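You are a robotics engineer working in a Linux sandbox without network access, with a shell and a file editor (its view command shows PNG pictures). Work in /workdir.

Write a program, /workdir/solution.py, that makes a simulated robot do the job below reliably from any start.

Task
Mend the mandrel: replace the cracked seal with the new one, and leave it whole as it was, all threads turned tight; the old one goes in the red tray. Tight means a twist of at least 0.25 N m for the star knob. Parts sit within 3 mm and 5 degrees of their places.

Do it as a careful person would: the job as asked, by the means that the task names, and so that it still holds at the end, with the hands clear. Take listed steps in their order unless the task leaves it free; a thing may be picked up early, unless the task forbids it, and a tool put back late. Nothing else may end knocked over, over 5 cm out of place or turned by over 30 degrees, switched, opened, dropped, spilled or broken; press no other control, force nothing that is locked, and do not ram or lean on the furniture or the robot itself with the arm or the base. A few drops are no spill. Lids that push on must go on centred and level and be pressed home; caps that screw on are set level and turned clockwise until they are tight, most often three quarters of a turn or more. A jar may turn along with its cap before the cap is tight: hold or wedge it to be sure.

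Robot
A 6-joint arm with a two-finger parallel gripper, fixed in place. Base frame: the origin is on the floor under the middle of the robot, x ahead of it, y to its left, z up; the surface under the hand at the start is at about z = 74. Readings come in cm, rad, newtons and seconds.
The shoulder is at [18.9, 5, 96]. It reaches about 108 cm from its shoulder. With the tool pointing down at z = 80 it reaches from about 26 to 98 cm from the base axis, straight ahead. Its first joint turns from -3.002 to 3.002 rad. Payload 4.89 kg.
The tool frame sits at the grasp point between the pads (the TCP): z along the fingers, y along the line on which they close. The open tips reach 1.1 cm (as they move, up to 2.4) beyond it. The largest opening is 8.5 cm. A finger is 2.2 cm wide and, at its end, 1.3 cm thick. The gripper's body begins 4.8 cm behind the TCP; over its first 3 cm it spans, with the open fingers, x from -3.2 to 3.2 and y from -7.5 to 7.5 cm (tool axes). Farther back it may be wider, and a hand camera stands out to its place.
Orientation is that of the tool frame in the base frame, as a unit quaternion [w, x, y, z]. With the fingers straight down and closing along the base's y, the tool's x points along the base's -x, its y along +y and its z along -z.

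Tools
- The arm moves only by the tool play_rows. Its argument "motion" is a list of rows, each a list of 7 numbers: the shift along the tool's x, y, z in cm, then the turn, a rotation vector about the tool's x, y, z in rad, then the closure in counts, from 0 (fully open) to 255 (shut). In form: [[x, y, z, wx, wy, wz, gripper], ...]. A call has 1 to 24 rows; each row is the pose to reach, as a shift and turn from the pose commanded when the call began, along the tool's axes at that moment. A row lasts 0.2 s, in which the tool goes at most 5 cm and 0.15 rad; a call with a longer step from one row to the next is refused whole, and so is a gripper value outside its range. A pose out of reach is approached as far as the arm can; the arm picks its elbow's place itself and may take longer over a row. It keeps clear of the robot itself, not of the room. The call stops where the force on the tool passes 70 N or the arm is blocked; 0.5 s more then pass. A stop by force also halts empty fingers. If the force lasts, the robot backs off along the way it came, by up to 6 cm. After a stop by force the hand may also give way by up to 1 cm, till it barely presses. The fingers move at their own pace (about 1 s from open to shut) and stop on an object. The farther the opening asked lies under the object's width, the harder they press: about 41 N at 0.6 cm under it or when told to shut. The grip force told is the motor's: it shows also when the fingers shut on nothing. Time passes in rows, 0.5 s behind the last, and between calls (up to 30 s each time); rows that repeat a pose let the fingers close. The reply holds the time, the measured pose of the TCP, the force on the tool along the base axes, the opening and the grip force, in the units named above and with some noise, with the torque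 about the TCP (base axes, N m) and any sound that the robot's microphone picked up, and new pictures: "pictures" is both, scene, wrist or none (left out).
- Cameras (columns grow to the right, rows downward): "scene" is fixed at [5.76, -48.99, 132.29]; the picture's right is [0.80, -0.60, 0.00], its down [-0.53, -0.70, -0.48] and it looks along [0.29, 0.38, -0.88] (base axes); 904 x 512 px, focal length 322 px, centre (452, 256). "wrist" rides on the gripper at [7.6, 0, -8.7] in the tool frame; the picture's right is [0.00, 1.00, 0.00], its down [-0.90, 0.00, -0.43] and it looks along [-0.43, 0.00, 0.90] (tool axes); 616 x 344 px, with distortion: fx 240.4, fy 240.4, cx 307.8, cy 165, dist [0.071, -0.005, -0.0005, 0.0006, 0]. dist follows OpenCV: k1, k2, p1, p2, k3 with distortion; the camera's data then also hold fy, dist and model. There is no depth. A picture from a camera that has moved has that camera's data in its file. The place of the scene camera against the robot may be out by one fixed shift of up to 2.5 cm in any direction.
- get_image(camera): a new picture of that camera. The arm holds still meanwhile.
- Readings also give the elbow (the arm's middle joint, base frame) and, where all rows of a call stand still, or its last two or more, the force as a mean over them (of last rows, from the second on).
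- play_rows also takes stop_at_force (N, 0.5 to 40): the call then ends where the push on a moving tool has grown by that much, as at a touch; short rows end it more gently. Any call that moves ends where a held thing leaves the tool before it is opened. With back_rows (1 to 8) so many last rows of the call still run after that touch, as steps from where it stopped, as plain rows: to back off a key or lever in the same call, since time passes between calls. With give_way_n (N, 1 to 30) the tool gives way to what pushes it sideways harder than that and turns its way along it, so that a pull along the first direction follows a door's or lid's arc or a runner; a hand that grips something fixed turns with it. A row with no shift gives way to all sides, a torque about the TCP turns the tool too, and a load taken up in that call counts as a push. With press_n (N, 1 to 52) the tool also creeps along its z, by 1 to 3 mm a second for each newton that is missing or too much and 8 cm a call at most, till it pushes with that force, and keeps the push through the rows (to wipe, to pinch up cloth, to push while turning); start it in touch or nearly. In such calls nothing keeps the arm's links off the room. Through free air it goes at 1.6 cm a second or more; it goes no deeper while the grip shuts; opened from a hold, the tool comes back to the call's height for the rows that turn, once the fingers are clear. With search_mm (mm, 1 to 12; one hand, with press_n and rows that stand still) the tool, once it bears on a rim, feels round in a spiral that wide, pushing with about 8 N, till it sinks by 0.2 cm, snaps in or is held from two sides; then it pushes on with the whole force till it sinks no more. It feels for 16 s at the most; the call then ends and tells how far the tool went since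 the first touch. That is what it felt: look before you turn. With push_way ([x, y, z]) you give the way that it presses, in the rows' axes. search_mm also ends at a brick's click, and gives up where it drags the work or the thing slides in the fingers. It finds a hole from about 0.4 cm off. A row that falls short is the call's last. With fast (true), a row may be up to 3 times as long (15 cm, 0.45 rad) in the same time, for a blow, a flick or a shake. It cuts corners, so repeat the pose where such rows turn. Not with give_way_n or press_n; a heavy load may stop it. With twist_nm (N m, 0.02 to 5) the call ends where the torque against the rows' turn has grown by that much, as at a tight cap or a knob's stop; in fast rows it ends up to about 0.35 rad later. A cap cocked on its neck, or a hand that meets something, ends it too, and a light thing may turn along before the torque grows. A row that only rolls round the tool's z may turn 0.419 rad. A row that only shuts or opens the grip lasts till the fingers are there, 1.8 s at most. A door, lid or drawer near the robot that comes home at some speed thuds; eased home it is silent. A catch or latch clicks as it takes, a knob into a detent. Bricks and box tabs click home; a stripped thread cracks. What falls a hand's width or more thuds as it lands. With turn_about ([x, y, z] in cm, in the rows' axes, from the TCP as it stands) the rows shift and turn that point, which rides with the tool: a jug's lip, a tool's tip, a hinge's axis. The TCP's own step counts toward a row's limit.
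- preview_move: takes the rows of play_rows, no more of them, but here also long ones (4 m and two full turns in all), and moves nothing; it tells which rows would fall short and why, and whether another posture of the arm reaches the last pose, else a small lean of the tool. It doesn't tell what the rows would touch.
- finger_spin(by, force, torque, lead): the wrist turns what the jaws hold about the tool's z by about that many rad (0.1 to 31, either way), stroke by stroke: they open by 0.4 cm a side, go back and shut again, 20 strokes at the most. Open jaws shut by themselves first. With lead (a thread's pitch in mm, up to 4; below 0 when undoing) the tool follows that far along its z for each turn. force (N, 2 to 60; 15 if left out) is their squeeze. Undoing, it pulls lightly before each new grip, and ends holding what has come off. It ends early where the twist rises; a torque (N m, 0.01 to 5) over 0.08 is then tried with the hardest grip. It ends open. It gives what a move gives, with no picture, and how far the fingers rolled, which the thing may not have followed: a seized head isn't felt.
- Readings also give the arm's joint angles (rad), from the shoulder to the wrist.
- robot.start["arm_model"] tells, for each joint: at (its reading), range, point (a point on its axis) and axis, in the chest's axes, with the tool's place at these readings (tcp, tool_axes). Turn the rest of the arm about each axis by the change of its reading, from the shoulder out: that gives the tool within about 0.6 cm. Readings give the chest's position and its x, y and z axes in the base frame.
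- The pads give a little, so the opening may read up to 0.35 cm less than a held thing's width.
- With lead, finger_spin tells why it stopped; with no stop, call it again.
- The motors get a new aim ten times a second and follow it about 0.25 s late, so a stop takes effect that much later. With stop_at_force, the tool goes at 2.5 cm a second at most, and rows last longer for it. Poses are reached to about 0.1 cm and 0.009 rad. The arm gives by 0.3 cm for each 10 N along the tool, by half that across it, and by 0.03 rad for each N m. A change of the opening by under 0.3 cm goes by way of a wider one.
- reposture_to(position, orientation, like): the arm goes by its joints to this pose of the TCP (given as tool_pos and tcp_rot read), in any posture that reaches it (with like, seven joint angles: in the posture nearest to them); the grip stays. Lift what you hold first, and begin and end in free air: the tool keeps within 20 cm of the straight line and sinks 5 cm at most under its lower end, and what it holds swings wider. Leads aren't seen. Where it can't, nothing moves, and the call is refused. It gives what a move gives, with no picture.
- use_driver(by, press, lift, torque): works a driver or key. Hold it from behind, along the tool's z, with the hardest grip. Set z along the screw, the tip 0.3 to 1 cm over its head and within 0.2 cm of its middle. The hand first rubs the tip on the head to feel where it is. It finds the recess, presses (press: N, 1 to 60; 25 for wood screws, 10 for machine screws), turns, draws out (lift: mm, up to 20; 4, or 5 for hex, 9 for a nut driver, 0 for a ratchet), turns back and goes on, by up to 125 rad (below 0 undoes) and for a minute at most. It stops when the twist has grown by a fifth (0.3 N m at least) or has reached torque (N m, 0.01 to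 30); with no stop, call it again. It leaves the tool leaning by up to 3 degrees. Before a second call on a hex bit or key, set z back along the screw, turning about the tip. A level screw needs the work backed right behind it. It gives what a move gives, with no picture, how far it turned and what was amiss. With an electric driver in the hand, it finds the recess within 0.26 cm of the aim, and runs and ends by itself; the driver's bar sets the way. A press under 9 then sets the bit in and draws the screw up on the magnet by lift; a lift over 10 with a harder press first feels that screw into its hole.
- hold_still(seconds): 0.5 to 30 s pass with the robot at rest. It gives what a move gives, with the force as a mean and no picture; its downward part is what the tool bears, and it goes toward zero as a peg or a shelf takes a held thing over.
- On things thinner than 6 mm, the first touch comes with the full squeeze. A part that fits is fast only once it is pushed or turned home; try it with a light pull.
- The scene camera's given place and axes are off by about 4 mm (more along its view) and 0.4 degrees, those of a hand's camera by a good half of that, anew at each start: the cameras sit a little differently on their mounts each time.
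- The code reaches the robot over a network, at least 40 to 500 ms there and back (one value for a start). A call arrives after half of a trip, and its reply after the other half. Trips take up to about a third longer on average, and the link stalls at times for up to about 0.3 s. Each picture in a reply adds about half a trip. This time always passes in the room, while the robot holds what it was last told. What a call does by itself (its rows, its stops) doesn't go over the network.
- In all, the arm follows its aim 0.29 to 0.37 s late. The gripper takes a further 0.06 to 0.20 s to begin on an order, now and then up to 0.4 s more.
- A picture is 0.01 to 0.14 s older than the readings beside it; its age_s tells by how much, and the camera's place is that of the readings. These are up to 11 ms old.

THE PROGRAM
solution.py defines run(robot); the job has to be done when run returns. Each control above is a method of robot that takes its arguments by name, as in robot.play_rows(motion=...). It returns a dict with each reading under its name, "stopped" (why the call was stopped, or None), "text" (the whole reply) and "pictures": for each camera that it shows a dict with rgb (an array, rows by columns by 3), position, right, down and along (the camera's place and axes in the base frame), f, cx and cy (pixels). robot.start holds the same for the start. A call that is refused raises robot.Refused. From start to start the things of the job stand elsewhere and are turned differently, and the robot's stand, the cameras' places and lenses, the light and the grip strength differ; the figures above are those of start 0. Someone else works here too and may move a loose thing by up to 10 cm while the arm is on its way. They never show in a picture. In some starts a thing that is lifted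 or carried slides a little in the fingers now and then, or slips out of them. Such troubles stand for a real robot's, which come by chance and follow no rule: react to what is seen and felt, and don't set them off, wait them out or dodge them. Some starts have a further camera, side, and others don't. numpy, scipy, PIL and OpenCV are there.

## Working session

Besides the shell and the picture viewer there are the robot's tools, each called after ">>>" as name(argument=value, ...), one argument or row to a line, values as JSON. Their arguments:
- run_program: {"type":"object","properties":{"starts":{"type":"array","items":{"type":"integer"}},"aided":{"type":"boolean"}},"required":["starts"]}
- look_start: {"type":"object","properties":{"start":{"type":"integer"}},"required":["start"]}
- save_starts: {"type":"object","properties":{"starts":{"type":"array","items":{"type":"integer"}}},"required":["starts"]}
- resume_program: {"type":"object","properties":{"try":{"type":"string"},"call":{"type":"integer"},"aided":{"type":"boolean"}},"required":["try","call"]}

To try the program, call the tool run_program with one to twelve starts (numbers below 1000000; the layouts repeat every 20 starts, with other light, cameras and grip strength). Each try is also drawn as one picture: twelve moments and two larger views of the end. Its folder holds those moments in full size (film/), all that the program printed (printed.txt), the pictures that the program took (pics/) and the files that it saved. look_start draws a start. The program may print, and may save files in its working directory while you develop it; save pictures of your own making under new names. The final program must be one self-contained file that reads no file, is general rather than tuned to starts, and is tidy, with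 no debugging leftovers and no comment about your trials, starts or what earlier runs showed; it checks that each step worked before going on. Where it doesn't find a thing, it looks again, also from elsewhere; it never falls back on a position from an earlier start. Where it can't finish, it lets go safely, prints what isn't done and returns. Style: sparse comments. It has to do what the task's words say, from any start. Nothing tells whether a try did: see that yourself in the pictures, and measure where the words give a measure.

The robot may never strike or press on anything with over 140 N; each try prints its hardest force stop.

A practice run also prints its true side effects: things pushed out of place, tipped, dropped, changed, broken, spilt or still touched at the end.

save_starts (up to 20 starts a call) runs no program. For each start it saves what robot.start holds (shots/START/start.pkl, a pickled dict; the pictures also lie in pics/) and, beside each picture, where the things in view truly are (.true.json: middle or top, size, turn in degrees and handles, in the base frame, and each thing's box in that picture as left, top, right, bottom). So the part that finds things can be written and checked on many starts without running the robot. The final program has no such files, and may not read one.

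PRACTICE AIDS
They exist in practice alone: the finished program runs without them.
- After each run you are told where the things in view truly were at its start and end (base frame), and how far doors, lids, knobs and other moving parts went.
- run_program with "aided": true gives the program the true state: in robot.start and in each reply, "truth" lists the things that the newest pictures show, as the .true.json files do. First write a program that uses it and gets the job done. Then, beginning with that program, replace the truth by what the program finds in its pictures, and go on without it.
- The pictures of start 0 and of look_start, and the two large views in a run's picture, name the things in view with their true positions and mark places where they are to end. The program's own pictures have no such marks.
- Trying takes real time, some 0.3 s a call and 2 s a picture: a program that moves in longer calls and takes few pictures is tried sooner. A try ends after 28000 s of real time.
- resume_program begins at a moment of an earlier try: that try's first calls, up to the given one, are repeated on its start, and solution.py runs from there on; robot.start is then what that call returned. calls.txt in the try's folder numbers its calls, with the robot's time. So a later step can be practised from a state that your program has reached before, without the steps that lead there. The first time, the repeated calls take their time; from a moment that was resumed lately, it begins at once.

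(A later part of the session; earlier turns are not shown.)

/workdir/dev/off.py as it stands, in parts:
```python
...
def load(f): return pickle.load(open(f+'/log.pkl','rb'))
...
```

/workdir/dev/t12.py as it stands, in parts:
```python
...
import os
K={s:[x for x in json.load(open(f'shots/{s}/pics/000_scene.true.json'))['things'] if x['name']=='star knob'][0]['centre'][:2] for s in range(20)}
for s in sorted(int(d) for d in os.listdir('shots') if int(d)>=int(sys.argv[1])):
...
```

View /workdir/runs/033_start306/film.png

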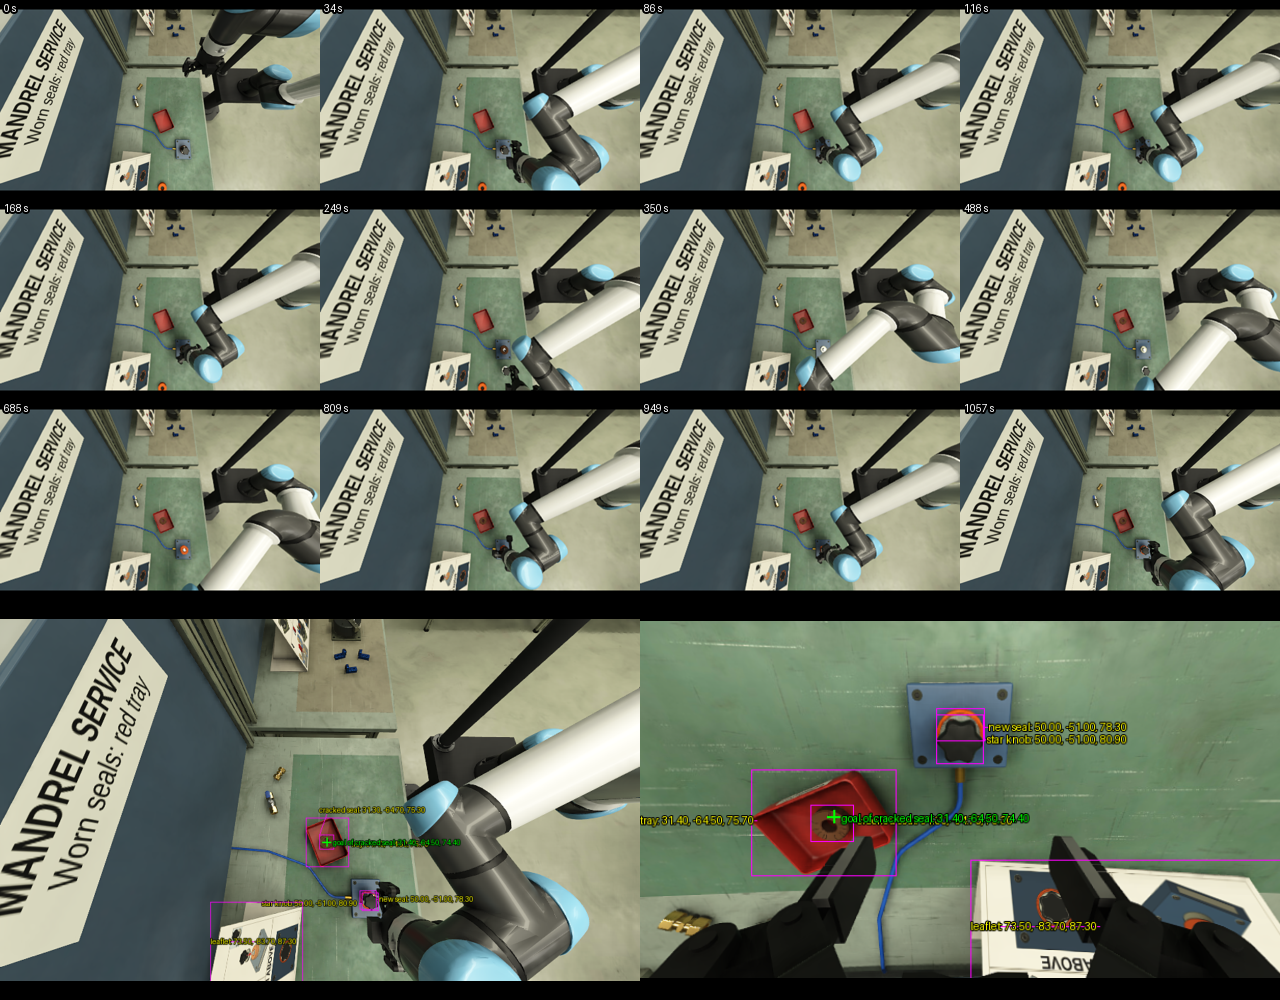

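```bash
cd /workdir; python3 - <<'E'
import glob, json, cv2, numpy as np
best=[]
for f in glob.glob('shots/*/pics/*.true.json'):
    d=json.load(open(f))
    things=d if isinstance(d,list) else d.get('things',d)
    for t in things:
        if isinstance(t,dict) and t.get('name')=='leaflet' and 'box' in t:
            l,tp,r,b=t['box']; 
            im=f.replace('.true.json','.png'); 
            best.append(((r-l)*(b-tp),im,t['box']))
best.sort(reverse=True)
out=[]
for a,im,(l,t,r,b) in best:
    I=cv2.imread(im); h,w=I.shape[:2]
    if l>2 and t>2 and r<w-3 and b<h-3:
        out.append(cv2.resize(I[int(t):int(b),int(l):int(r)],(600,450),interpolation=cv2.INTER_CUBIC)); print(im,l,t,r,b)
    if len(out)==4: break
cv2.imwrite('dev/card.png',np.vstack([np.hstack(out[:2]),np.hstack(out[2:])]))
E
```

```text
shots/1070/pics/000_scene.png 163 123 351 261Traceback (most recent call last):
  File "<stdin>", line 18, in <module>
    return _nx.concatenate(arrs, 1, dtype=dtype, casting=casting)
           ~~~~~~~~~~~~~~~^^^^^^^^^^^^^^^^^^^^^^^^^^^^^^^^^^^^^^^
ValueError: need at least one array to concatenate
```

View /workdir/dev/card.png

```text
The path /workdir/dev/card.png does not exist. Please provide a valid path.
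```

```bash
cd /workdir; python3 - <<'E'
import cv2
I=cv2.imread('shots/1070/pics/000_scene.png')
cv2.imwrite('dev/card.png',cv2.resize(I[110:275,150:365],None,fx=5,fy=5,interpolation=cv2.INTER_CUBIC))
E
```

```text
(no output)
```

View /workdir/dev/card.png

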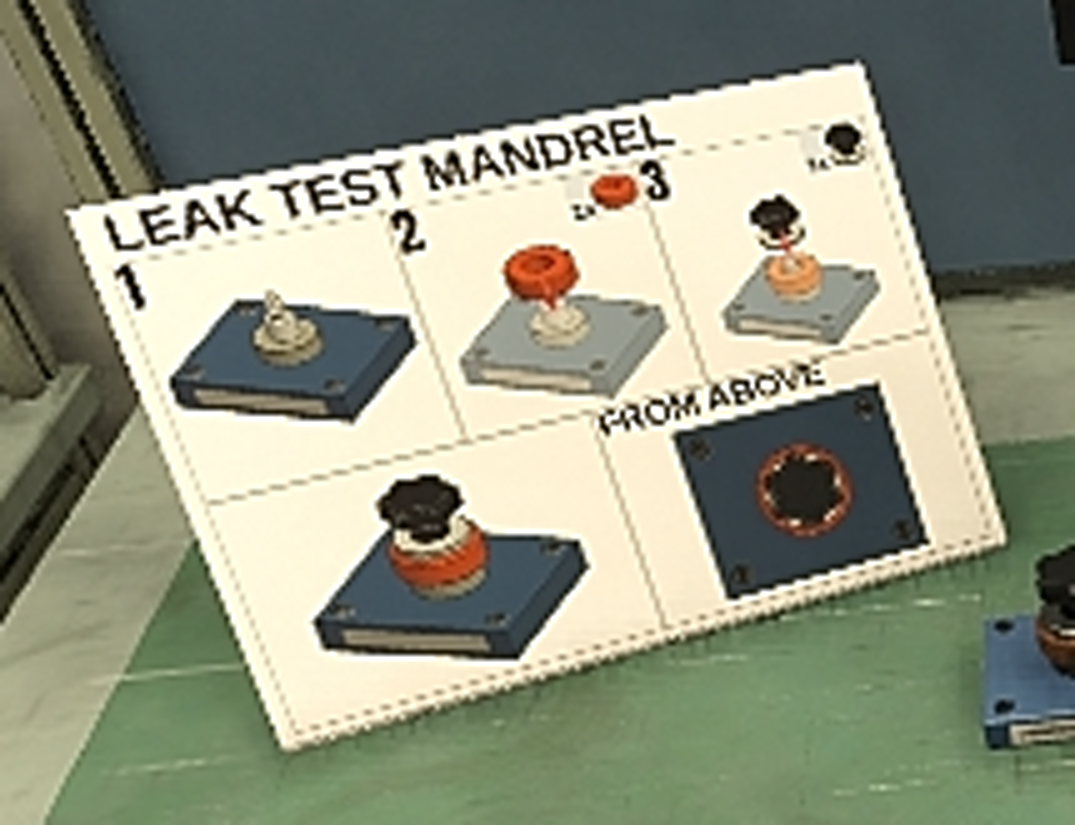

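>>> run_program(
  starts=[41720,88301,5362,613943,27084,350465,74826,9107,182348,460729,33590,705611],
)

```text
start 41720: the program ran to its end; ended at 721 s after 292 calls; force stops 0; side effects: none; picture: runs/034_start41720/film.png
truly, at the start (base frame, cm): new seal middle [53.7, -58.7, 74.9], turned -89.0 degrees; star knob middle [35.0, -51.0, 80.9], turned 180.0 degrees; cracked seal middle [35.0, -51.0, 78.3], turned 180.0 degrees; red tray top [12.3, -51.7, 74.4], turned -151.0 degrees
truly, at the end (base frame, cm): new seal middle [35.0, -51.0, 78.3], turned -89.0 degrees; star knob middle [35.0, -51.0, 80.9], turned 167.0 degrees; cracked seal middle [12.3, -51.8, 75.3], turned -151.0 degrees; red tray top [12.3, -51.7, 74.4], turned -151.0 degrees; tray middle [12.3, -51.7, 75.7], turned -151.0 degrees; leaflet middle [54.2, -75.8, 87.3], turned 174.0 degrees
truly, parts that move: ball valve lever turns from 90 (shut) to 0 (open) degrees: 0 at the start, 0 to 0 on the way, 0 at the end
The star knob took a twist of 0.52 N m.

start 88301: the program ran to its end; ended at 818 s after 292 calls; force stops 0; side effects: none; picture: runs/034_start88301/film.png
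truly, at the start (base frame, cm): new seal middle [39.4, -73.6, 74.9], turned -117.0 degrees; star knob middle [35.0, -56.0, 80.9], turned -180.0 degrees; cracked seal middle [35.0, -56.0, 78.3], turned -180.0 degrees; red tray top [14.2, -67.0, 74.4], turned -179.0 degrees
truly, at the end (base frame, cm): new seal middle [35.0, -56.1, 78.3], turned -119.0 degrees; star knob middle [35.0, -56.0, 80.9], turned -77.0 degrees; cracked seal middle [14.7, -66.3, 75.3], turned -178.0 degrees; red tray top [14.2, -67.1, 74.4], turned -179.0 degrees; tray middle [14.2, -67.1, 75.7], turned -179.0 degrees; leaflet middle [51.7, -92.6, 87.3], turned -177.0 degrees
truly, parts that move: ball valve lever turns from 90 (shut) to 0 (open) degrees: 0 at the start, 0 to 0 on the way, 0 at the end
The star knob took a twist of 0.81 N m.

start 5362: the program ran to its end; ended at 734 s after 289 calls; force stops 0; side effects: none; picture: runs/034_start5362/film.png
truly, at the start (base frame, cm): new seal middle [48.7, -56.4, 74.9], turned 89.0 degrees; star knob middle [45.0, -46.0, 80.9], turned -180.0 degrees; cracked seal middle [45.0, -46.0, 78.3], turned -180.0 degrees; red tray top [27.5, -42.0, 74.4], turned 156.0 degrees; tray middle [27.5, -42.0, 75.7], turned 156.0 degrees
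truly, at the end (base frame, cm): new seal middle [45.1, -46.0, 78.3], turned 44.0 degrees; star knob middle [45.0, -46.0, 80.9], turned -15.0 degrees; cracked seal middle [27.7, -41.9, 75.3], turned 156.0 degrees; red tray top [27.5, -42.0, 74.4], turned 156.0 degrees; tray middle [27.5, -42.0, 75.7], turned 156.0 degrees; leaflet middle [76.7, -64.2, 87.3], turned -175.0 degrees
truly, parts that move: ball valve lever turns from 90 (shut) to 0 (open) degrees: 0 at the start, 0 to 0 on the way, 0 at the end
The star knob took a twist of 0.59 N m.

start 613943: the program ran to its end; ended at 798 s after 291 calls; force stops 0; side effects: none; picture: runs/034_start613943/film.png
truly, at the start (base frame, cm): new seal middle [52.0, -54.8, 74.9], turned 129.0 degrees; star knob middle [40.0, -46.0, 80.9], turned -180.0 degrees; cracked seal middle [40.0, -46.0, 78.3], turned -180.0 degrees; red tray top [22.2, -47.5, 74.4], turned 162.0 degrees; tray middle [22.2, -47.5, 75.7], turned 162.0 degrees
truly, at the end (base frame, cm): new seal middle [40.0, -46.0, 78.3], turned 125.0 degrees; star knob middle [40.0, -46.0, 80.9], turned -93.0 degrees; cracked seal middle [22.2, -47.7, 75.3], turned 162.0 degrees; red tray top [22.2, -47.5, 74.4], turned 162.0 degrees; tray middle [22.2, -47.5, 75.7], turned 162.0 degrees; leaflet middle [64.5, -74.7, 87.3], turned 169.0 degrees
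truly, parts that move: ball valve lever turns from 90 (shut) to 0 (open) degrees: 0 at the start, 0 to 0 on the way, 0 at the end
The star knob took a twist of 0.93 N m.

start 27084: the program ran to its end; ended at 800 s after 310 calls; force stops 0; side effects: none; picture: runs/034_start27084/film.png
truly, at the start (base frame, cm): new seal middle [59.1, -49.7, 74.9], turned 83.0 degrees; star knob middle [45.0, -51.0, 80.9], turned 180.0 degrees; cracked seal middle [45.0, -51.0, 78.3], turned 180.0 degrees; red tray top [26.8, -45.5, 74.4], turned 148.0 degrees
truly, at the end (base frame, cm): new seal middle [45.0, -51.0, 78.3], turned 82.0 degrees; star knob middle [45.0, -51.0, 80.9], turned -151.0 degrees; cracked seal middle [27.0, -45.4, 75.3], turned 147.0 degrees; red tray top [26.8, -45.5, 74.4], turned 148.0 degrees; tray middle [26.8, -45.5, 75.7], turned 148.0 degrees; leaflet middle [57.5, -86.8, 87.3], turned 173.0 degrees
truly, parts that move: ball valve lever turns from 90 (shut) to 0 (open) degrees: 0 at the start, 0 to 0 on the way, 0 at the end
The cracked seal slipped out of the fingers; looking for it.
The star knob took a twist of 0.54 N m.

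start 350465: the program ran to its end; ended at 748 s after 289 calls; force stops 0; side effects: none; picture: runs/034_start350465/film.png
truly, at the start (base frame, cm): new seal middle [63.2, -54.0, 74.9], turned 85.0 degrees; star knob middle [50.0, -51.0, 80.9], turned -180.0 degrees; cracked seal middle [50.0, -51.0, 78.3], turned -180.0 degrees; red tray top [32.1, -41.5, 74.4], turned -164.0 degrees
truly, at the end (base frame, cm): new seal middle [50.1, -51.0, 78.3], turned 84.0 degrees; star knob middle [50.0, -51.0, 80.9], turned 44.0 degrees; cracked seal middle [32.1, -41.4, 75.3], turned -164.0 degrees; red tray top [32.1, -41.5, 74.4], turned -164.0 degrees; tray middle [32.1, -41.5, 75.7], turned -164.0 degrees; leaflet middle [71.2, -80.9, 87.3], turned -175.0 degrees
truly, parts that move: ball valve lever turns from 90 (shut) to 0 (open) degrees: 0 at the start, 0 to 0 on the way, 0 at the end
The star knob took a twist of 0.60 N m.

start 74826: the program ran to its end; ended at 805 s after 336 calls; force stops 0; side effects: none; picture: runs/034_start74826/film.png
truly, at the start (base frame, cm): new seal middle [71.9, -64.9, 74.9], turned -151.0 degrees; star knob middle [50.0, -51.0, 80.9], turned -180.0 degrees; cracked seal middle [50.0, -51.0, 78.3], turned -180.0 degrees; red tray top [31.4, -64.5, 74.4], turned -157.0 degrees; tray middle [31.4, -64.5, 75.7], turned -157.0 degrees
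truly, at the end (base frame, cm): new seal middle [50.1, -51.0, 78.3], turned 174.0 degrees; star knob middle [50.0, -51.0, 80.9], turned -135.0 degrees; cracked seal middle [31.5, -64.8, 75.3], turned -158.0 degrees; red tray top [31.4, -64.6, 74.4], turned -157.0 degrees; tray middle [31.4, -64.6, 75.7], turned -157.0 degrees; leaflet middle [73.5, -83.7, 87.3], turned 176.0 degrees
truly, parts that move: ball valve lever turns from 90 (shut) to 0 (open) degrees: 0 at the start, 0 to 0 on the way, 0 at the end
The star knob took a twist of 0.49 N m.

start 9107: the program ran to its end; ended at 814 s after 318 calls; force stops 0; side effects: none; picture: runs/034_start9107/film.png
truly, at the start (base frame, cm): new seal middle [58.6, -64.8, 74.9], turned 119.0 degrees; star knob middle [40.0, -56.0, 80.9], turned 180.0 degrees; cracked seal middle [40.0, -56.0, 78.3], turned 180.0 degrees; red tray top [21.3, -62.3, 74.4], turned 169.0 degrees
truly, at the end (base frame, cm): new seal middle [40.0, -56.0, 78.3], turned 118.0 degrees; star knob middle [40.0, -56.0, 80.9], turned 147.0 degrees; cracked seal middle [21.5, -62.1, 75.3], turned 170.0 degrees; red tray top [21.3, -62.3, 74.4], turned 169.0 degrees; tray middle [21.3, -62.3, 75.7], turned 169.0 degrees; leaflet middle [59.0, -85.4, 87.3], turned 173.0 degrees
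truly, parts that move: ball valve lever turns from 90 (shut) to 0 (open) degrees: 0 at the start, 0 to 0 on the way, 0 at the end
The star knob slipped out of the fingers; looking for it.
The star knob took a twist of 0.47 N m.

start 182348: the program ran to its end; ended at 847 s after 291 calls; force stops 0; side effects: none; picture: runs/034_start182348/film.png
truly, at the start (base frame, cm): new seal middle [61.4, -49.7, 74.9], turned 6.0 degrees; star knob middle [50.0, -51.0, 80.9], turned 180.0 degrees; cracked seal middle [50.0, -51.0, 78.3], turned 180.0 degrees; red tray top [34.6, -49.6, 74.4], turned 176.0 degrees; tray middle [34.6, -49.6, 75.7], turned 176.0 degrees; brass coupling middle [4.0, -84.0, 75.4], turned 150.0 degrees; ball valve lever middle [15.6, -86.5, 78.8], turned to 0.0 degrees (shut 90.0, open 0.0); ball valve middle [17.0, -86.0, 76.2], turned -160.0 degrees
truly, at the end (base frame, cm): new seal middle [50.0, -51.1, 78.3], turned 52.0 degrees; star knob middle [50.0, -51.0, 80.9], turned -149.0 degrees; cracked seal middle [34.9, -49.5, 75.3], turned 175.0 degrees; red tray top [34.6, -49.6, 74.4], turned 176.0 degrees; tray middle [34.6, -49.6, 75.7], turned 176.0 degrees; leaflet middle [62.5, -88.5, 87.3], turned 177.0 degrees
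truly, parts that move: ball valve lever turns from 90 (shut) to 0 (open) degrees: 0 at the start, 0 to 0 on the way, 0 at the end
The star knob took a twist of 0.55 N m.

start 460729: the program ran to its end; ended at 805 s after 310 calls; force stops 0; side effects: none; picture: runs/034_start460729/film.png
truly, at the start (base frame, cm): new seal middle [53.9, -57.4, 74.9], turned -86.0 degrees; star knob middle [35.0, -51.0, 80.9], turned -180.0 degrees; cracked seal middle [35.0, -51.0, 78.3], turned -180.0 degrees; red tray top [17.7, -54.7, 74.4], turned -162.0 degrees; tray middle [17.7, -54.7, 75.7], turned -162.0 degrees
truly, at the end (base frame, cm): new seal middle [35.0, -51.0, 78.3], turned -80.0 degrees; star knob middle [35.0, -51.0, 80.9], turned -149.0 degrees; cracked seal middle [18.4, -54.5, 75.3], turned -162.0 degrees; red tray top [17.7, -54.7, 74.4], turned -162.0 degrees; tray middle [17.7, -54.7, 75.7], turned -162.0 degrees; leaflet middle [51.1, -88.6, 87.3], turned -176.0 degrees
truly, parts that move: ball valve lever turns from 90 (shut) to 0 (open) degrees: 0 at the start, 0 to 0 on the way, 0 at the end
The new seal slipped out of the fingers; looking for it.
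The star knob took a twist of 0.49 N m.

start 33590: the program ran to its end; ended at 826 s after 314 calls; force stops 0; side effects: none; picture: runs/034_start33590/film.png
truly, at the start (base frame, cm): new seal middle [35.6, -32.8, 74.9], turned 123.0 degrees; star knob middle [45.0, -46.0, 80.9], turned -180.0 degrees; cracked seal middle [45.0, -46.0, 78.3], turned -180.0 degrees; red tray top [23.4, -52.8, 74.4], turned 172.0 degrees; tray middle [23.4, -52.8, 75.7], turned 172.0 degrees; ball valve lever middle [10.6, -81.5, 78.8], turned to 0.0 degrees (shut 90.0, open 0.0); ball valve middle [12.0, -81.0, 76.2], turned -160.0 degrees; brass coupling middle [-1.0, -79.0, 75.4], turned 150.0 degrees
truly, at the end (base frame, cm): new seal middle [45.0, -46.0, 78.3], turned 123.0 degrees; star knob middle [45.0, -46.0, 80.9], turned -148.0 degrees; cracked seal middle [23.4, -52.9, 75.3], turned 173.0 degrees; red tray top [23.4, -52.8, 74.4], turned 172.0 degrees; tray middle [23.4, -52.8, 75.7], turned 172.0 degrees; leaflet middle [72.7, -63.6, 87.3], turned -162.0 degrees
truly, parts that move: ball valve lever turns from 90 (shut) to 0 (open) degrees: 0 at the start, 0 to 0 on the way, 0 at the end
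The cracked seal slipped out of the fingers; looking for it.
The star knob took a twist of 0.50 N m.

start 705611: the program ran to its end; ended at 729 s after 290 calls; force stops 0; side effects: none; picture: runs/034_start705611/film.png
truly, at the start (base frame, cm): new seal middle [55.7, -62.7, 74.9], turned 122.0 degrees; star knob middle [40.0, -56.0, 80.9], turned 180.0 degrees; cracked seal middle [40.0, -56.0, 78.3], turned 180.0 degrees; red tray top [20.6, -55.6, 74.4], turned -152.0 degrees
truly, at the end (base frame, cm): new seal middle [39.9, -56.0, 78.3], turned 123.0 degrees; star knob middle [40.0, -56.0, 80.9], turned -15.0 degrees; cracked seal middle [20.7, -55.6, 75.3], turned -152.0 degrees; red tray top [20.6, -55.6, 74.4], turned -152.0 degrees; tray middle [20.6, -55.6, 75.7], turned -152.0 degrees; leaflet middle [52.6, -90.6, 87.3], turned 174.0 degrees
truly, parts that move: ball valve lever turns from 90 (shut) to 0 (open) degrees: 0 at the start, 0 to 0 on the way, 0 at the end
The star knob took a twist of 0.75 N m.
```

>>> run_program(
  starts=[58212,927153,6474,240895,13536,801277,39958,572619,64066,118734,845120,2987],
)

```text
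start 58212: the program ran to its end; ended at 767 s after 293 calls; force stops 0; side effects: none; picture: runs/035_start58212/film.png
truly, at the start (base frame, cm): new seal middle [38.3, -46.3, 74.9], turned -38.0 degrees; star knob middle [30.0, -56.0, 80.9], turned 180.0 degrees; cracked seal middle [30.0, -56.0, 78.3], turned 180.0 degrees; red tray top [6.6, -62.9, 74.4], turned -164.0 degrees
truly, at the end (base frame, cm): new seal middle [30.0, -56.0, 78.3], turned -37.0 degrees; star knob middle [30.0, -56.0, 80.9], turned 25.0 degrees; cracked seal middle [6.7, -63.0, 75.3], turned -164.0 degrees; red tray top [6.6, -62.9, 74.4], turned -164.0 degrees; tray middle [6.6, -62.9, 75.7], turned -164.0 degrees; leaflet middle [48.4, -84.1, 87.3], turned -177.0 degrees
truly, parts that move: ball valve lever turns from 90 (shut) to 0 (open) degrees: 0 at the start, 0 to 0 on the way, 0 at the end
The star knob took a twist of 0.92 N m.

start 927153: the program ran to its end; ended at 819 s after 291 calls; force stops 0; side effects: none; picture: runs/035_start927153/film.png
truly, at the start (base frame, cm): new seal middle [43.3, -67.0, 74.9], turned -49.0 degrees; star knob middle [35.0, -56.0, 80.9], turned -180.0 degrees; cracked seal middle [35.0, -56.0, 78.3], turned -180.0 degrees; red tray top [19.2, -48.4, 74.4], turned 160.0 degrees; tray middle [19.2, -48.4, 75.7], turned 160.0 degrees
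truly, at the end (base frame, cm): new seal middle [35.0, -55.9, 78.3], turned -49.0 degrees; star knob middle [35.0, -56.0, 80.9], turned 175.0 degrees; cracked seal middle [19.3, -48.3, 75.3], turned 160.0 degrees; red tray top [19.2, -48.4, 74.4], turned 160.0 degrees; tray middle [19.2, -48.4, 75.7], turned 160.0 degrees; leaflet middle [60.8, -84.9, 87.3], turned -178.0 degrees
The star knob took a twist of 0.59 N m.

start 6474: the program ran to its end; ended at 762 s after 304 calls; force stops 0; side effects: none; picture: runs/035_start6474/film.png
truly, at the start (base frame, cm): new seal middle [74.1, -55.4, 74.9], turned -154.0 degrees; star knob middle [50.0, -61.0, 80.9], turned -180.0 degrees; cracked seal middle [50.0, -61.0, 78.3], turned -180.0 degrees; red tray top [30.0, -65.9, 74.4], turned -168.0 degrees; tray middle [30.0, -65.9, 75.7], turned -168.0 degrees
truly, at the end (base frame, cm): new seal middle [50.0, -61.0, 78.3], turned -138.0 degrees; star knob middle [50.0, -61.0, 80.9], turned 32.0 degrees; cracked seal middle [29.9, -65.9, 75.3], turned -169.0 degrees; red tray top [30.0, -65.9, 74.4], turned -168.0 degrees; tray middle [30.0, -65.9, 75.7], turned -168.0 degrees; leaflet middle [64.6, -93.4, 87.3], turned -174.0 degrees
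truly, parts that move: ball valve lever turns from 90 (shut) to 0 (open) degrees: 0 at the start, 0 to 0 on the way, 0 at the end
The new seal slipped out of the fingers; looking for it.
The star knob took a twist of 0.44 N m.

start 240895: the program ran to its end; ended at 952 s after 396 calls; force stops 0; side effects: none; picture: runs/035_start240895/film.png
truly, at the start (base frame, cm): new seal middle [68.9, -37.7, 74.9], turned -142.0 degrees; star knob middle [50.0, -46.0, 80.9], turned -180.0 degrees; cracked seal middle [50.0, -46.0, 78.3], turned -180.0 degrees; red tray top [32.6, -56.9, 74.4], turned 176.0 degrees; tray middle [32.6, -56.9, 75.7], turned 176.0 degrees
truly, at the end (base frame, cm): new seal middle [50.0, -46.0, 78.3], turned -146.0 degrees; star knob middle [50.0, -46.0, 80.9], turned 43.0 degrees; cracked seal middle [32.6, -56.8, 75.3], turned 133.0 degrees; red tray top [32.6, -57.0, 74.4], turned 176.0 degrees; tray middle [32.6, -57.0, 75.7], turned 176.0 degrees; leaflet middle [81.0, -68.0, 87.3], turned 167.0 degrees
truly, parts that move: ball valve lever turns from 90 (shut) to 0 (open) degrees: 0 at the start, 0 to 0 on the way, 0 at the end
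The cracked seal slipped out of the fingers; looking for it.
The new seal slipped out of the fingers; looking for it.
The new seal slipped out of the fingers; looking for it.
The new seal slipped out of the fingers; looking for it.
The star knob took a twist of 0.51 N m.

start 13536: the program ran to its end; ended at 731 s after 288 calls; force stops 0; side effects: none; picture: runs/035_start13536/film.png
truly, at the start (base frame, cm): new seal middle [51.7, -50.8, 74.9], turned 173.0 degrees; star knob middle [40.0, -51.0, 80.9], turned 180.0 degrees; cracked seal middle [40.0, -51.0, 78.3], turned 180.0 degrees; red tray top [17.6, -55.8, 74.4], turned 141.0 degrees
truly, at the end (base frame, cm): new seal middle [40.0, -51.0, 78.3], turned 172.0 degrees; star knob middle [40.0, -51.0, 80.9], turned 105.0 degrees; cracked seal middle [17.8, -54.7, 75.3], turned -117.0 degrees; red tray top [17.7, -55.5, 74.4], turned 140.0 degrees; tray middle [17.7, -55.5, 75.7], turned 140.0 degrees; leaflet middle [63.3, -69.3, 87.3], turned 178.0 degrees
truly, parts that move: ball valve lever turns from 90 (shut) to 0 (open) degrees: 0 at the start, 0 to 0 on the way, 0 at the end
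The star knob took a twist of 0.55 N m.

start 801277: the program ran to its end; ended at 783 s after 292 calls; force stops 0; side effects: none; picture: runs/035_start801277/film.png
truly, at the start (base frame, cm): new seal middle [55.9, -42.1, 74.9], turned 31.0 degrees; star knob middle [40.0, -46.0, 80.9], turned -180.0 degrees; cracked seal middle [40.0, -46.0, 78.3], turned -180.0 degrees; red tray top [24.6, -38.8, 74.4], turned 174.0 degrees; tray middle [24.6, -38.8, 75.7], turned 174.0 degrees; ball valve lever middle [5.6, -81.5, 78.8], turned to 0.0 degrees (shut 90.0, open 0.0); ball valve middle [7.0, -81.0, 76.2], turned -160.0 degrees; brass coupling middle [-6.0, -79.0, 75.4], turned 150.0 degrees
truly, at the end (base frame, cm): new seal middle [40.0, -46.0, 78.3], turned 31.0 degrees; star knob middle [40.0, -46.0, 80.9], turned -134.0 degrees; cracked seal middle [24.7, -38.9, 75.3], turned 174.0 degrees; red tray top [24.6, -38.8, 74.4], turned 174.0 degrees; tray middle [24.6, -38.8, 75.7], turned 174.0 degrees; leaflet middle [69.0, -62.8, 87.3], turned -180.0 degrees
truly, parts that move: ball valve lever turns from 90 (shut) to 0 (open) degrees: 0 at the start, 0 to 0 on the way, 0 at the end
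The star knob took a twist of 0.68 N m.

start 39958: the program ran to its end; ended at 808 s after 288 calls; force stops 0; side effects: none; picture: runs/035_start39958/film.png
truly, at the start (base frame, cm): new seal middle [54.3, -63.9, 74.9], turned -52.0 degrees; star knob middle [40.0, -56.0, 80.9], turned 180.0 degrees; cracked seal middle [40.0, -56.0, 78.3], turned 180.0 degrees; red tray top [17.2, -64.9, 74.4], turned 164.0 degrees; tray middle [17.2, -64.9, 75.7], turned 164.0 degrees
truly, at the end (base frame, cm): new seal middle [39.9, -56.0, 78.3], turned -53.0 degrees; star knob middle [40.0, -56.0, 80.9], turned 80.0 degrees; cracked seal middle [17.3, -65.0, 75.3], turned 167.0 degrees; red tray top [17.2, -64.9, 74.4], turned 164.0 degrees; tray middle [17.2, -64.9, 75.7], turned 164.0 degrees; leaflet middle [62.5, -86.0, 87.3], turned -179.0 degrees
truly, parts that move: ball valve lever turns from 90 (shut) to 0 (open) degrees: 0 at the start, 0 to 0 on the way, 0 at the end
The star knob took a twist of 0.44 N m.

start 572619: the program ran to its end; ended at 709 s after 290 calls; force stops 0; side effects: none; picture: runs/035_start572619/film.png
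truly, at the start (base frame, cm): new seal middle [46.6, -54.3, 74.9], turned -145.0 degrees; star knob middle [35.0, -51.0, 80.9], turned -180.0 degrees; cracked seal middle [35.0, -51.0, 78.3], turned -180.0 degrees; red tray top [12.6, -52.7, 74.4], turned 152.0 degrees; tray middle [12.6, -52.7, 75.7], turned 152.0 degrees
truly, at the end (base frame, cm): new seal middle [35.0, -51.0, 78.3], turned -146.0 degrees; star knob middle [35.0, -51.0, 80.9], turned -90.0 degrees; cracked seal middle [12.7, -52.7, 75.3], turned 152.0 degrees; red tray top [12.6, -52.7, 74.4], turned 152.0 degrees; tray middle [12.6, -52.7, 75.7], turned 152.0 degrees; leaflet middle [51.3, -82.7, 87.3], turned -177.0 degrees
truly, parts that move: ball valve lever turns from 90 (shut) to 0 (open) degrees: 0 at the start, 0 to 0 on the way, 0 at the end
The star knob took a twist of 0.58 N m.

start 64066: the program ran to its end; ended at 788 s after 329 calls; force stops 0; side effects: none; picture: runs/035_start64066/film.png
truly, at the start (base frame, cm): new seal middle [71.8, -64.9, 74.9], turned -151.0 degrees; star knob middle [50.0, -51.0, 80.9], turned 180.0 degrees; cracked seal middle [50.0, -51.0, 78.3], turned 180.0 degrees; red tray top [31.3, -64.5, 74.4], turned -157.0 degrees; tray middle [31.3, -64.5, 75.7], turned -157.0 degrees
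truly, at the end (base frame, cm): new seal middle [50.0, -51.0, 78.3], turned 170.0 degrees; star knob middle [50.0, -51.0, 80.9], turned 33.0 degrees; cracked seal middle [31.6, -64.6, 75.3], turned -157.0 degrees; red tray top [31.4, -64.5, 74.4], turned -157.0 degrees; tray middle [31.4, -64.5, 75.7], turned -157.0 degrees; leaflet middle [73.5, -83.7, 87.3], turned 176.0 degrees
truly, parts that move: ball valve lever turns from 90 (shut) to 0 (open) degrees: 0 at the start, 0 to 0 on the way, 0 at the end
The star knob took a twist of 0.43 N m.

start 118734: the program ran to its end; ended at 828 s after 307 calls; force stops 0; side effects: none; picture: runs/035_start118734/film.png
truly, at the start (base frame, cm): new seal middle [74.1, -55.4, 74.9], turned -154.0 degrees; star knob middle [50.0, -61.0, 80.9], turned -180.0 degrees; cracked seal middle [50.0, -61.0, 78.3], turned -180.0 degrees; red tray top [30.0, -65.9, 74.4], turned -168.0 degrees
truly, at the end (base frame, cm): new seal middle [50.0, -61.0, 78.3], turned -148.0 degrees; star knob middle [50.0, -61.0, 80.9], turned 102.0 degrees; cracked seal middle [29.9, -66.1, 75.3], turned -169.0 degrees; red tray top [30.0, -65.9, 74.4], turned -168.0 degrees; tray middle [30.0, -65.9, 75.7], turned -168.0 degrees; leaflet middle [64.6, -93.4, 87.3], turned -174.0 degrees
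truly, parts that move: ball valve lever turns from 90 (shut) to 0 (open) degrees: 0 at the start, 0 to 0 on the way, 0 at the end
The new seal slipped out of the fingers; looking for it.
The star knob took a twist of 0.72 N m.

start 845120: the program ran to its end; ended at 917 s after 331 calls; force stops 0; side effects: none; picture: runs/035_start845120/film.png
truly, at the start (base frame, cm): new seal middle [53.7, -58.7, 74.9], turned -89.0 degrees; star knob middle [35.0, -51.0, 80.9], turned 180.0 degrees; cracked seal middle [35.0, -51.0, 78.3], turned 180.0 degrees; red tray top [12.3, -51.7, 74.4], turned -151.0 degrees; tray middle [12.3, -51.7, 75.7], turned -151.0 degrees
truly, at the end (base frame, cm): new seal middle [35.0, -51.1, 78.3], turned -89.0 degrees; star knob middle [35.0, -51.0, 80.9], turned 44.0 degrees; cracked seal middle [12.2, -51.7, 75.3], turned 145.0 degrees; red tray top [12.3, -51.7, 74.4], turned -151.0 degrees; tray middle [12.3, -51.7, 75.7], turned -151.0 degrees; leaflet middle [54.2, -75.8, 87.3], turned 174.0 degrees
truly, parts that move: ball valve lever turns from 90 (shut) to 0 (open) degrees: 0 at the start, 0 to 0 on the way, 0 at the end
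The cracked seal slipped out of the fingers; looking for it.
The cracked seal slipped out of the fingers; looking for it.
The star knob took a twist of 0.57 N m.

start 2987: the program ran to its end; ended at 801 s after 339 calls; force stops 0; side effects: none; picture: runs/035_start2987/film.png
truly, at the start (base frame, cm): new seal middle [58.6, -64.8, 74.9], turned 119.0 degrees; star knob middle [40.0, -56.0, 80.9], turned 180.0 degrees; cracked seal middle [40.0, -56.0, 78.3], turned 180.0 degrees; red tray top [21.3, -62.3, 74.4], turned 169.0 degrees; tray middle [21.3, -62.3, 75.7], turned 169.0 degrees
truly, at the end (base frame, cm): new seal middle [40.0, -56.0, 78.3], turned 86.0 degrees; star knob middle [40.0, -56.0, 80.9], turned -138.0 degrees; cracked seal middle [21.7, -61.9, 75.3], turned 169.0 degrees; red tray top [21.3, -62.3, 74.4], turned 169.0 degrees; tray middle [21.3, -62.3, 75.7], turned 169.0 degrees; leaflet middle [59.0, -85.4, 87.3], turned 173.0 degrees
truly, parts that move: ball valve lever turns from 90 (shut) to 0 (open) degrees: 0 at the start, 0 to 0 on the way, 0 at the end
The star knob took a twist of 0.76 N m.
```

View /workdir/runs/034_start9107/film.png

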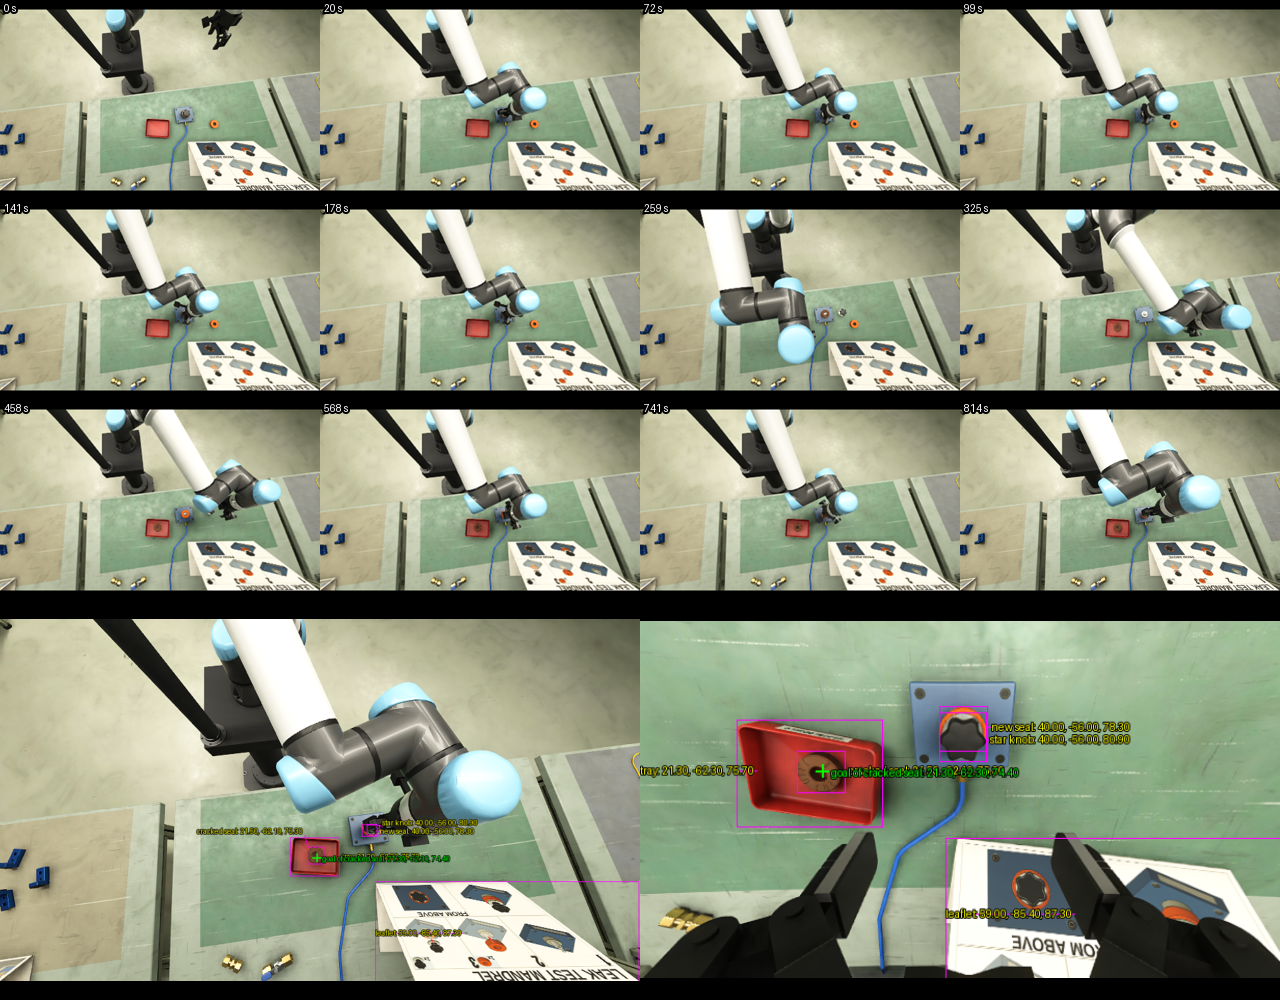

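```bash
cd /workdir/runs/035_start13536; ls; head -3 calls.txt | cut -c1-300; wc -l calls.txt; grep -n -i "thud\|stopped\|left the" calls.txt | cut -c1-220 | head -30; ls pics | grep wrist.png | tr '\n' ' '; ls film
```

```text
calls.txt
film
film.png
pics
printed.txt
solution.py
1 1.0 s play_rows
2 1.3 s get_image
3 2.3 s preview_move
288 calls.txt
000_wrist.png 005_wrist.png 007_wrist.png 010_wrist.png 012_wrist.png 015_wrist.png 017_wrist.png 020_wrist.png 022_wrist.png 025_wrist.png 029_wrist.png 031_wrist.png 035_wrist.png 101_wrist.png 112_wrist.png 115_wrist.png 118_wrist.png 121_wrist.png 124_wrist.png 126_wrist.png 129_wrist.png 132_wrist.png 134_wrist.png 136_wrist.png 139_wrist.png 146_wrist.png 147_wrist.png 155_wrist.png 157_wrist.png 161_wrist.png 163_wrist.png 165_wrist.png 167_wrist.png 169_wrist.png 172_wrist.png 175_wrist.png 177_wrist.png 180_wrist.png 186_wrist.png 196_wrist.png 198_wrist.png 202_wrist.png 204_wrist.png 206_wrist.png 208_wrist.png 212_wrist.png 214_wrist.png 216_wrist.png 223_wrist.png 233_wrist.png 235_wrist.png 238_wrist.png 240_wrist.png 243_wrist.png 308_wrist.png 311_wrist.png 314_wrist.png 316_wrist.png 318_wrist.png 320_wrist.png 322_wrist.png 324_wrist.png 327_wrist.png 330_wrist.png 00_0s.png
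01_24s.png
02_71s.png
03_99s.png
04_126s.png
05_158s.png
06_213s.png
07_274s.png
08_345s.png
09_432s.png
10_604s.png
11_731s.png
```

View /workdir/runs/035_start13536/film.png

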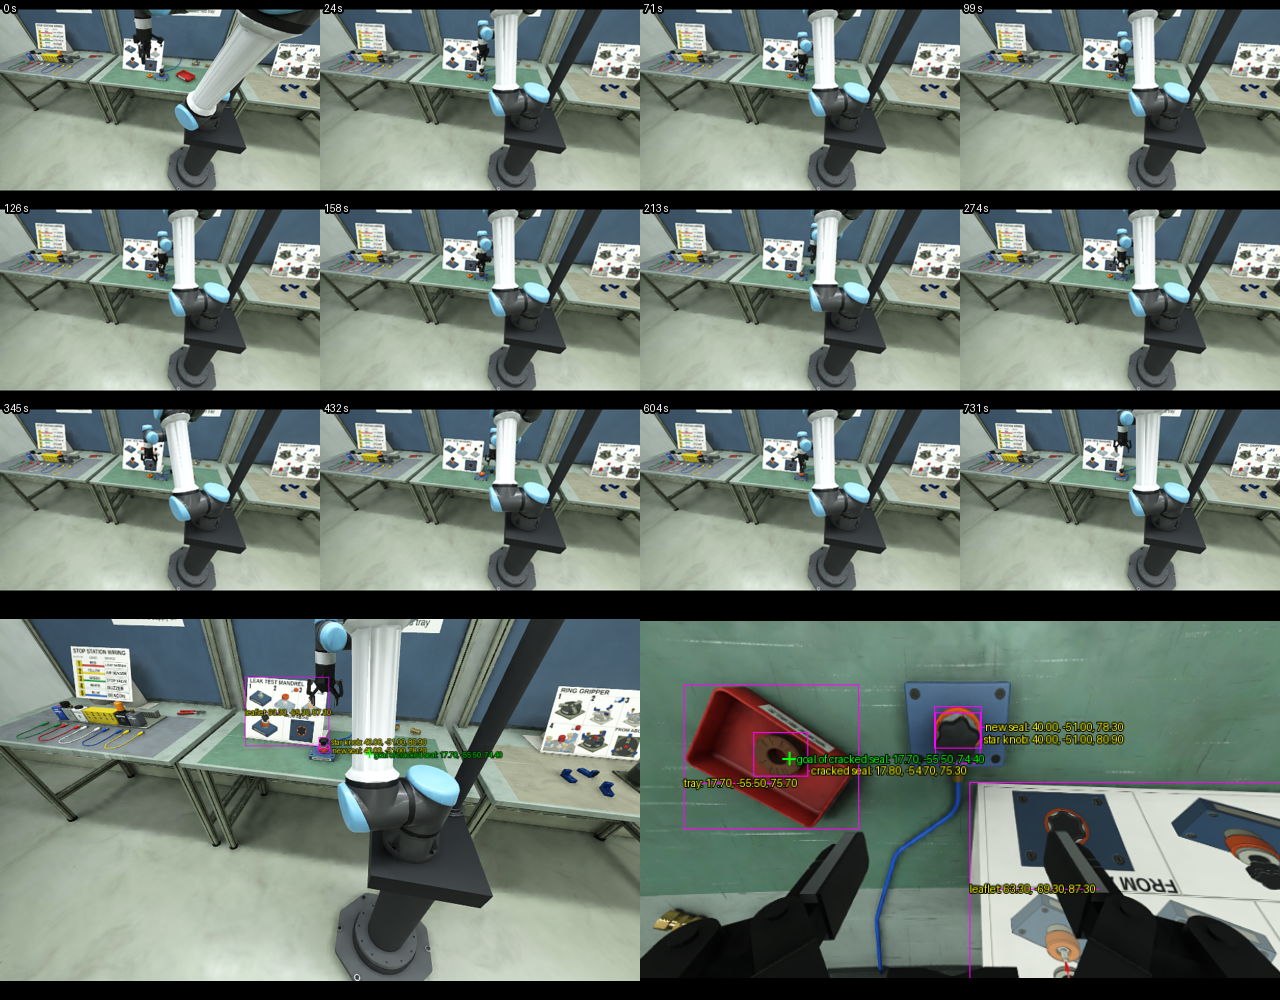

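```bash
cd /workdir/runs/035_start13536; python3 - <<'E'
import cv2, numpy as np, json
ims=[]
for n in ('139','146','147','155','157','167'):
    I=cv2.imread(f'pics/{n}_wrist.png'); d=json.load(open(f'pics/{n}_wrist.json')); print(n, {k:d[k] for k in d if k in('position','down')})
    cv2.putText(I,n,(5,20),0,0.7,(0,255,255),2); ims.append(I)
cv2.imwrite('/workdir/dev/tray13536.png',np.vstack([np.hstack(ims[i:i+2]) for i in (0,2,4)]))
E
sed -n 118,140p calls.txt | tr '\n' ';'
```

```text
139 {'position': [39.88, -43.46, 94.62], 'down': [0.0003, -0.9014, 0.4329]}
146 {'position': [13.52, -54.52, 90.61], 'down': [0.8077, -0.4032, 0.4303]}
147 {'position': [10.74, -51.49, 90.45], 'down': [0.8071, -0.4026, 0.432]}
155 {'position': [17.59, -47.22, 104.67], 'down': [-0.0015, -0.9027, 0.4303]}
157 {'position': [24.4, -54.51, 95.82], 'down': [-0.895, -0.0814, 0.4386]}
167 {'position': [17.44, -51.19, 104.71], 'down': [0.0028, -0.9023, 0.4312]}
118 283.5 s play_rows;119 287.5 s play_rows;120 290.6 s play_rows;121 291.9 s play_rows;122 293.2 s play_rows;123 294.5 s play_rows;124 294.6 s preview_move;125 298.4 s play_rows;126 298.9 s preview_move;127 302.8 s play_rows;128 303.1 s preview_move;129 306.8 s play_rows;130 310.1 s play_rows;131 310.5 s preview_move;132 314.4 s play_rows;133 317.1 s preview_move;134 319.3 s play_rows;135 319.7 s preview_move;136 321.5 s play_rows;137 321.9 s preview_move;138 324.9 s play_rows;139 325.4 s preview_move;140 329.4 s play_rows;
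```

View /workdir/dev/tray13536.png

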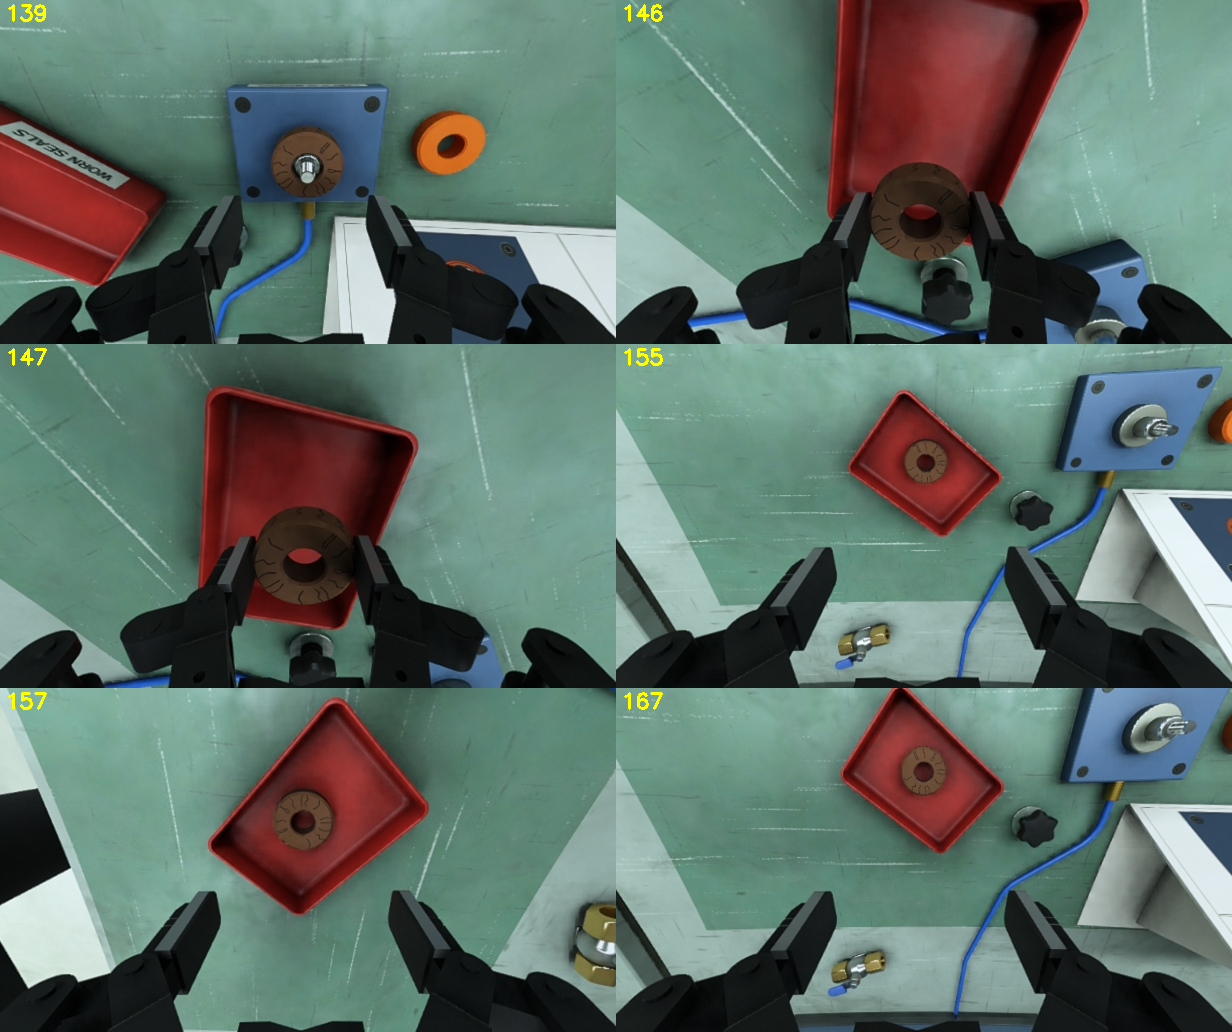

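```bash
cd /workdir; cat dev/t10.py | head -30; ls runs/*/views.pkl | wc -l; ls runs/*/views.pkl | cut -d/ -f2 | cut -d_ -f1 | uniq -c | tr '\n' ' '; nproc; cat dev/sub.py
```

```text
exec(open('dev/off.py').read())
V=pickle.load(open(sys.argv[1]+'/views.pkl','rb')); last=None
for v in V:
    t=[x for x in v['truth'] if x['name']=='tray']
    if t:
        c=np.array([*t[0]['centre'][:2],t[0]['yaw']])
        if last is None or norm(c-last)>0.15: print(v['n'],v['who'][-3:],c)
        last=c
105
      2 013      12 014      12 015      12 016      12 020      12 021      12 022      12 027       1 030       4 031       8 032       6 033 2
def sub(f,a,b,n=1):
    s=open(f).read(); assert s.count(a)>=1,(f,a); assert n!=1 or s.count(a)==1,(f,a,s.count(a)); open(f,'w').write(s.replace(a,b))
def between(f,a,b,new):
    s=open(f).read(); i=s.index(a); j=s.index(b,i); open(f,'w').write(s[:i]+new+s[j:])
A='/workdir/src/a_vision.py'; B='/workdir/src/b_fit.py'; C='/workdir/src/c_hand.py'; D='/workdir/src/d_job.py'
```

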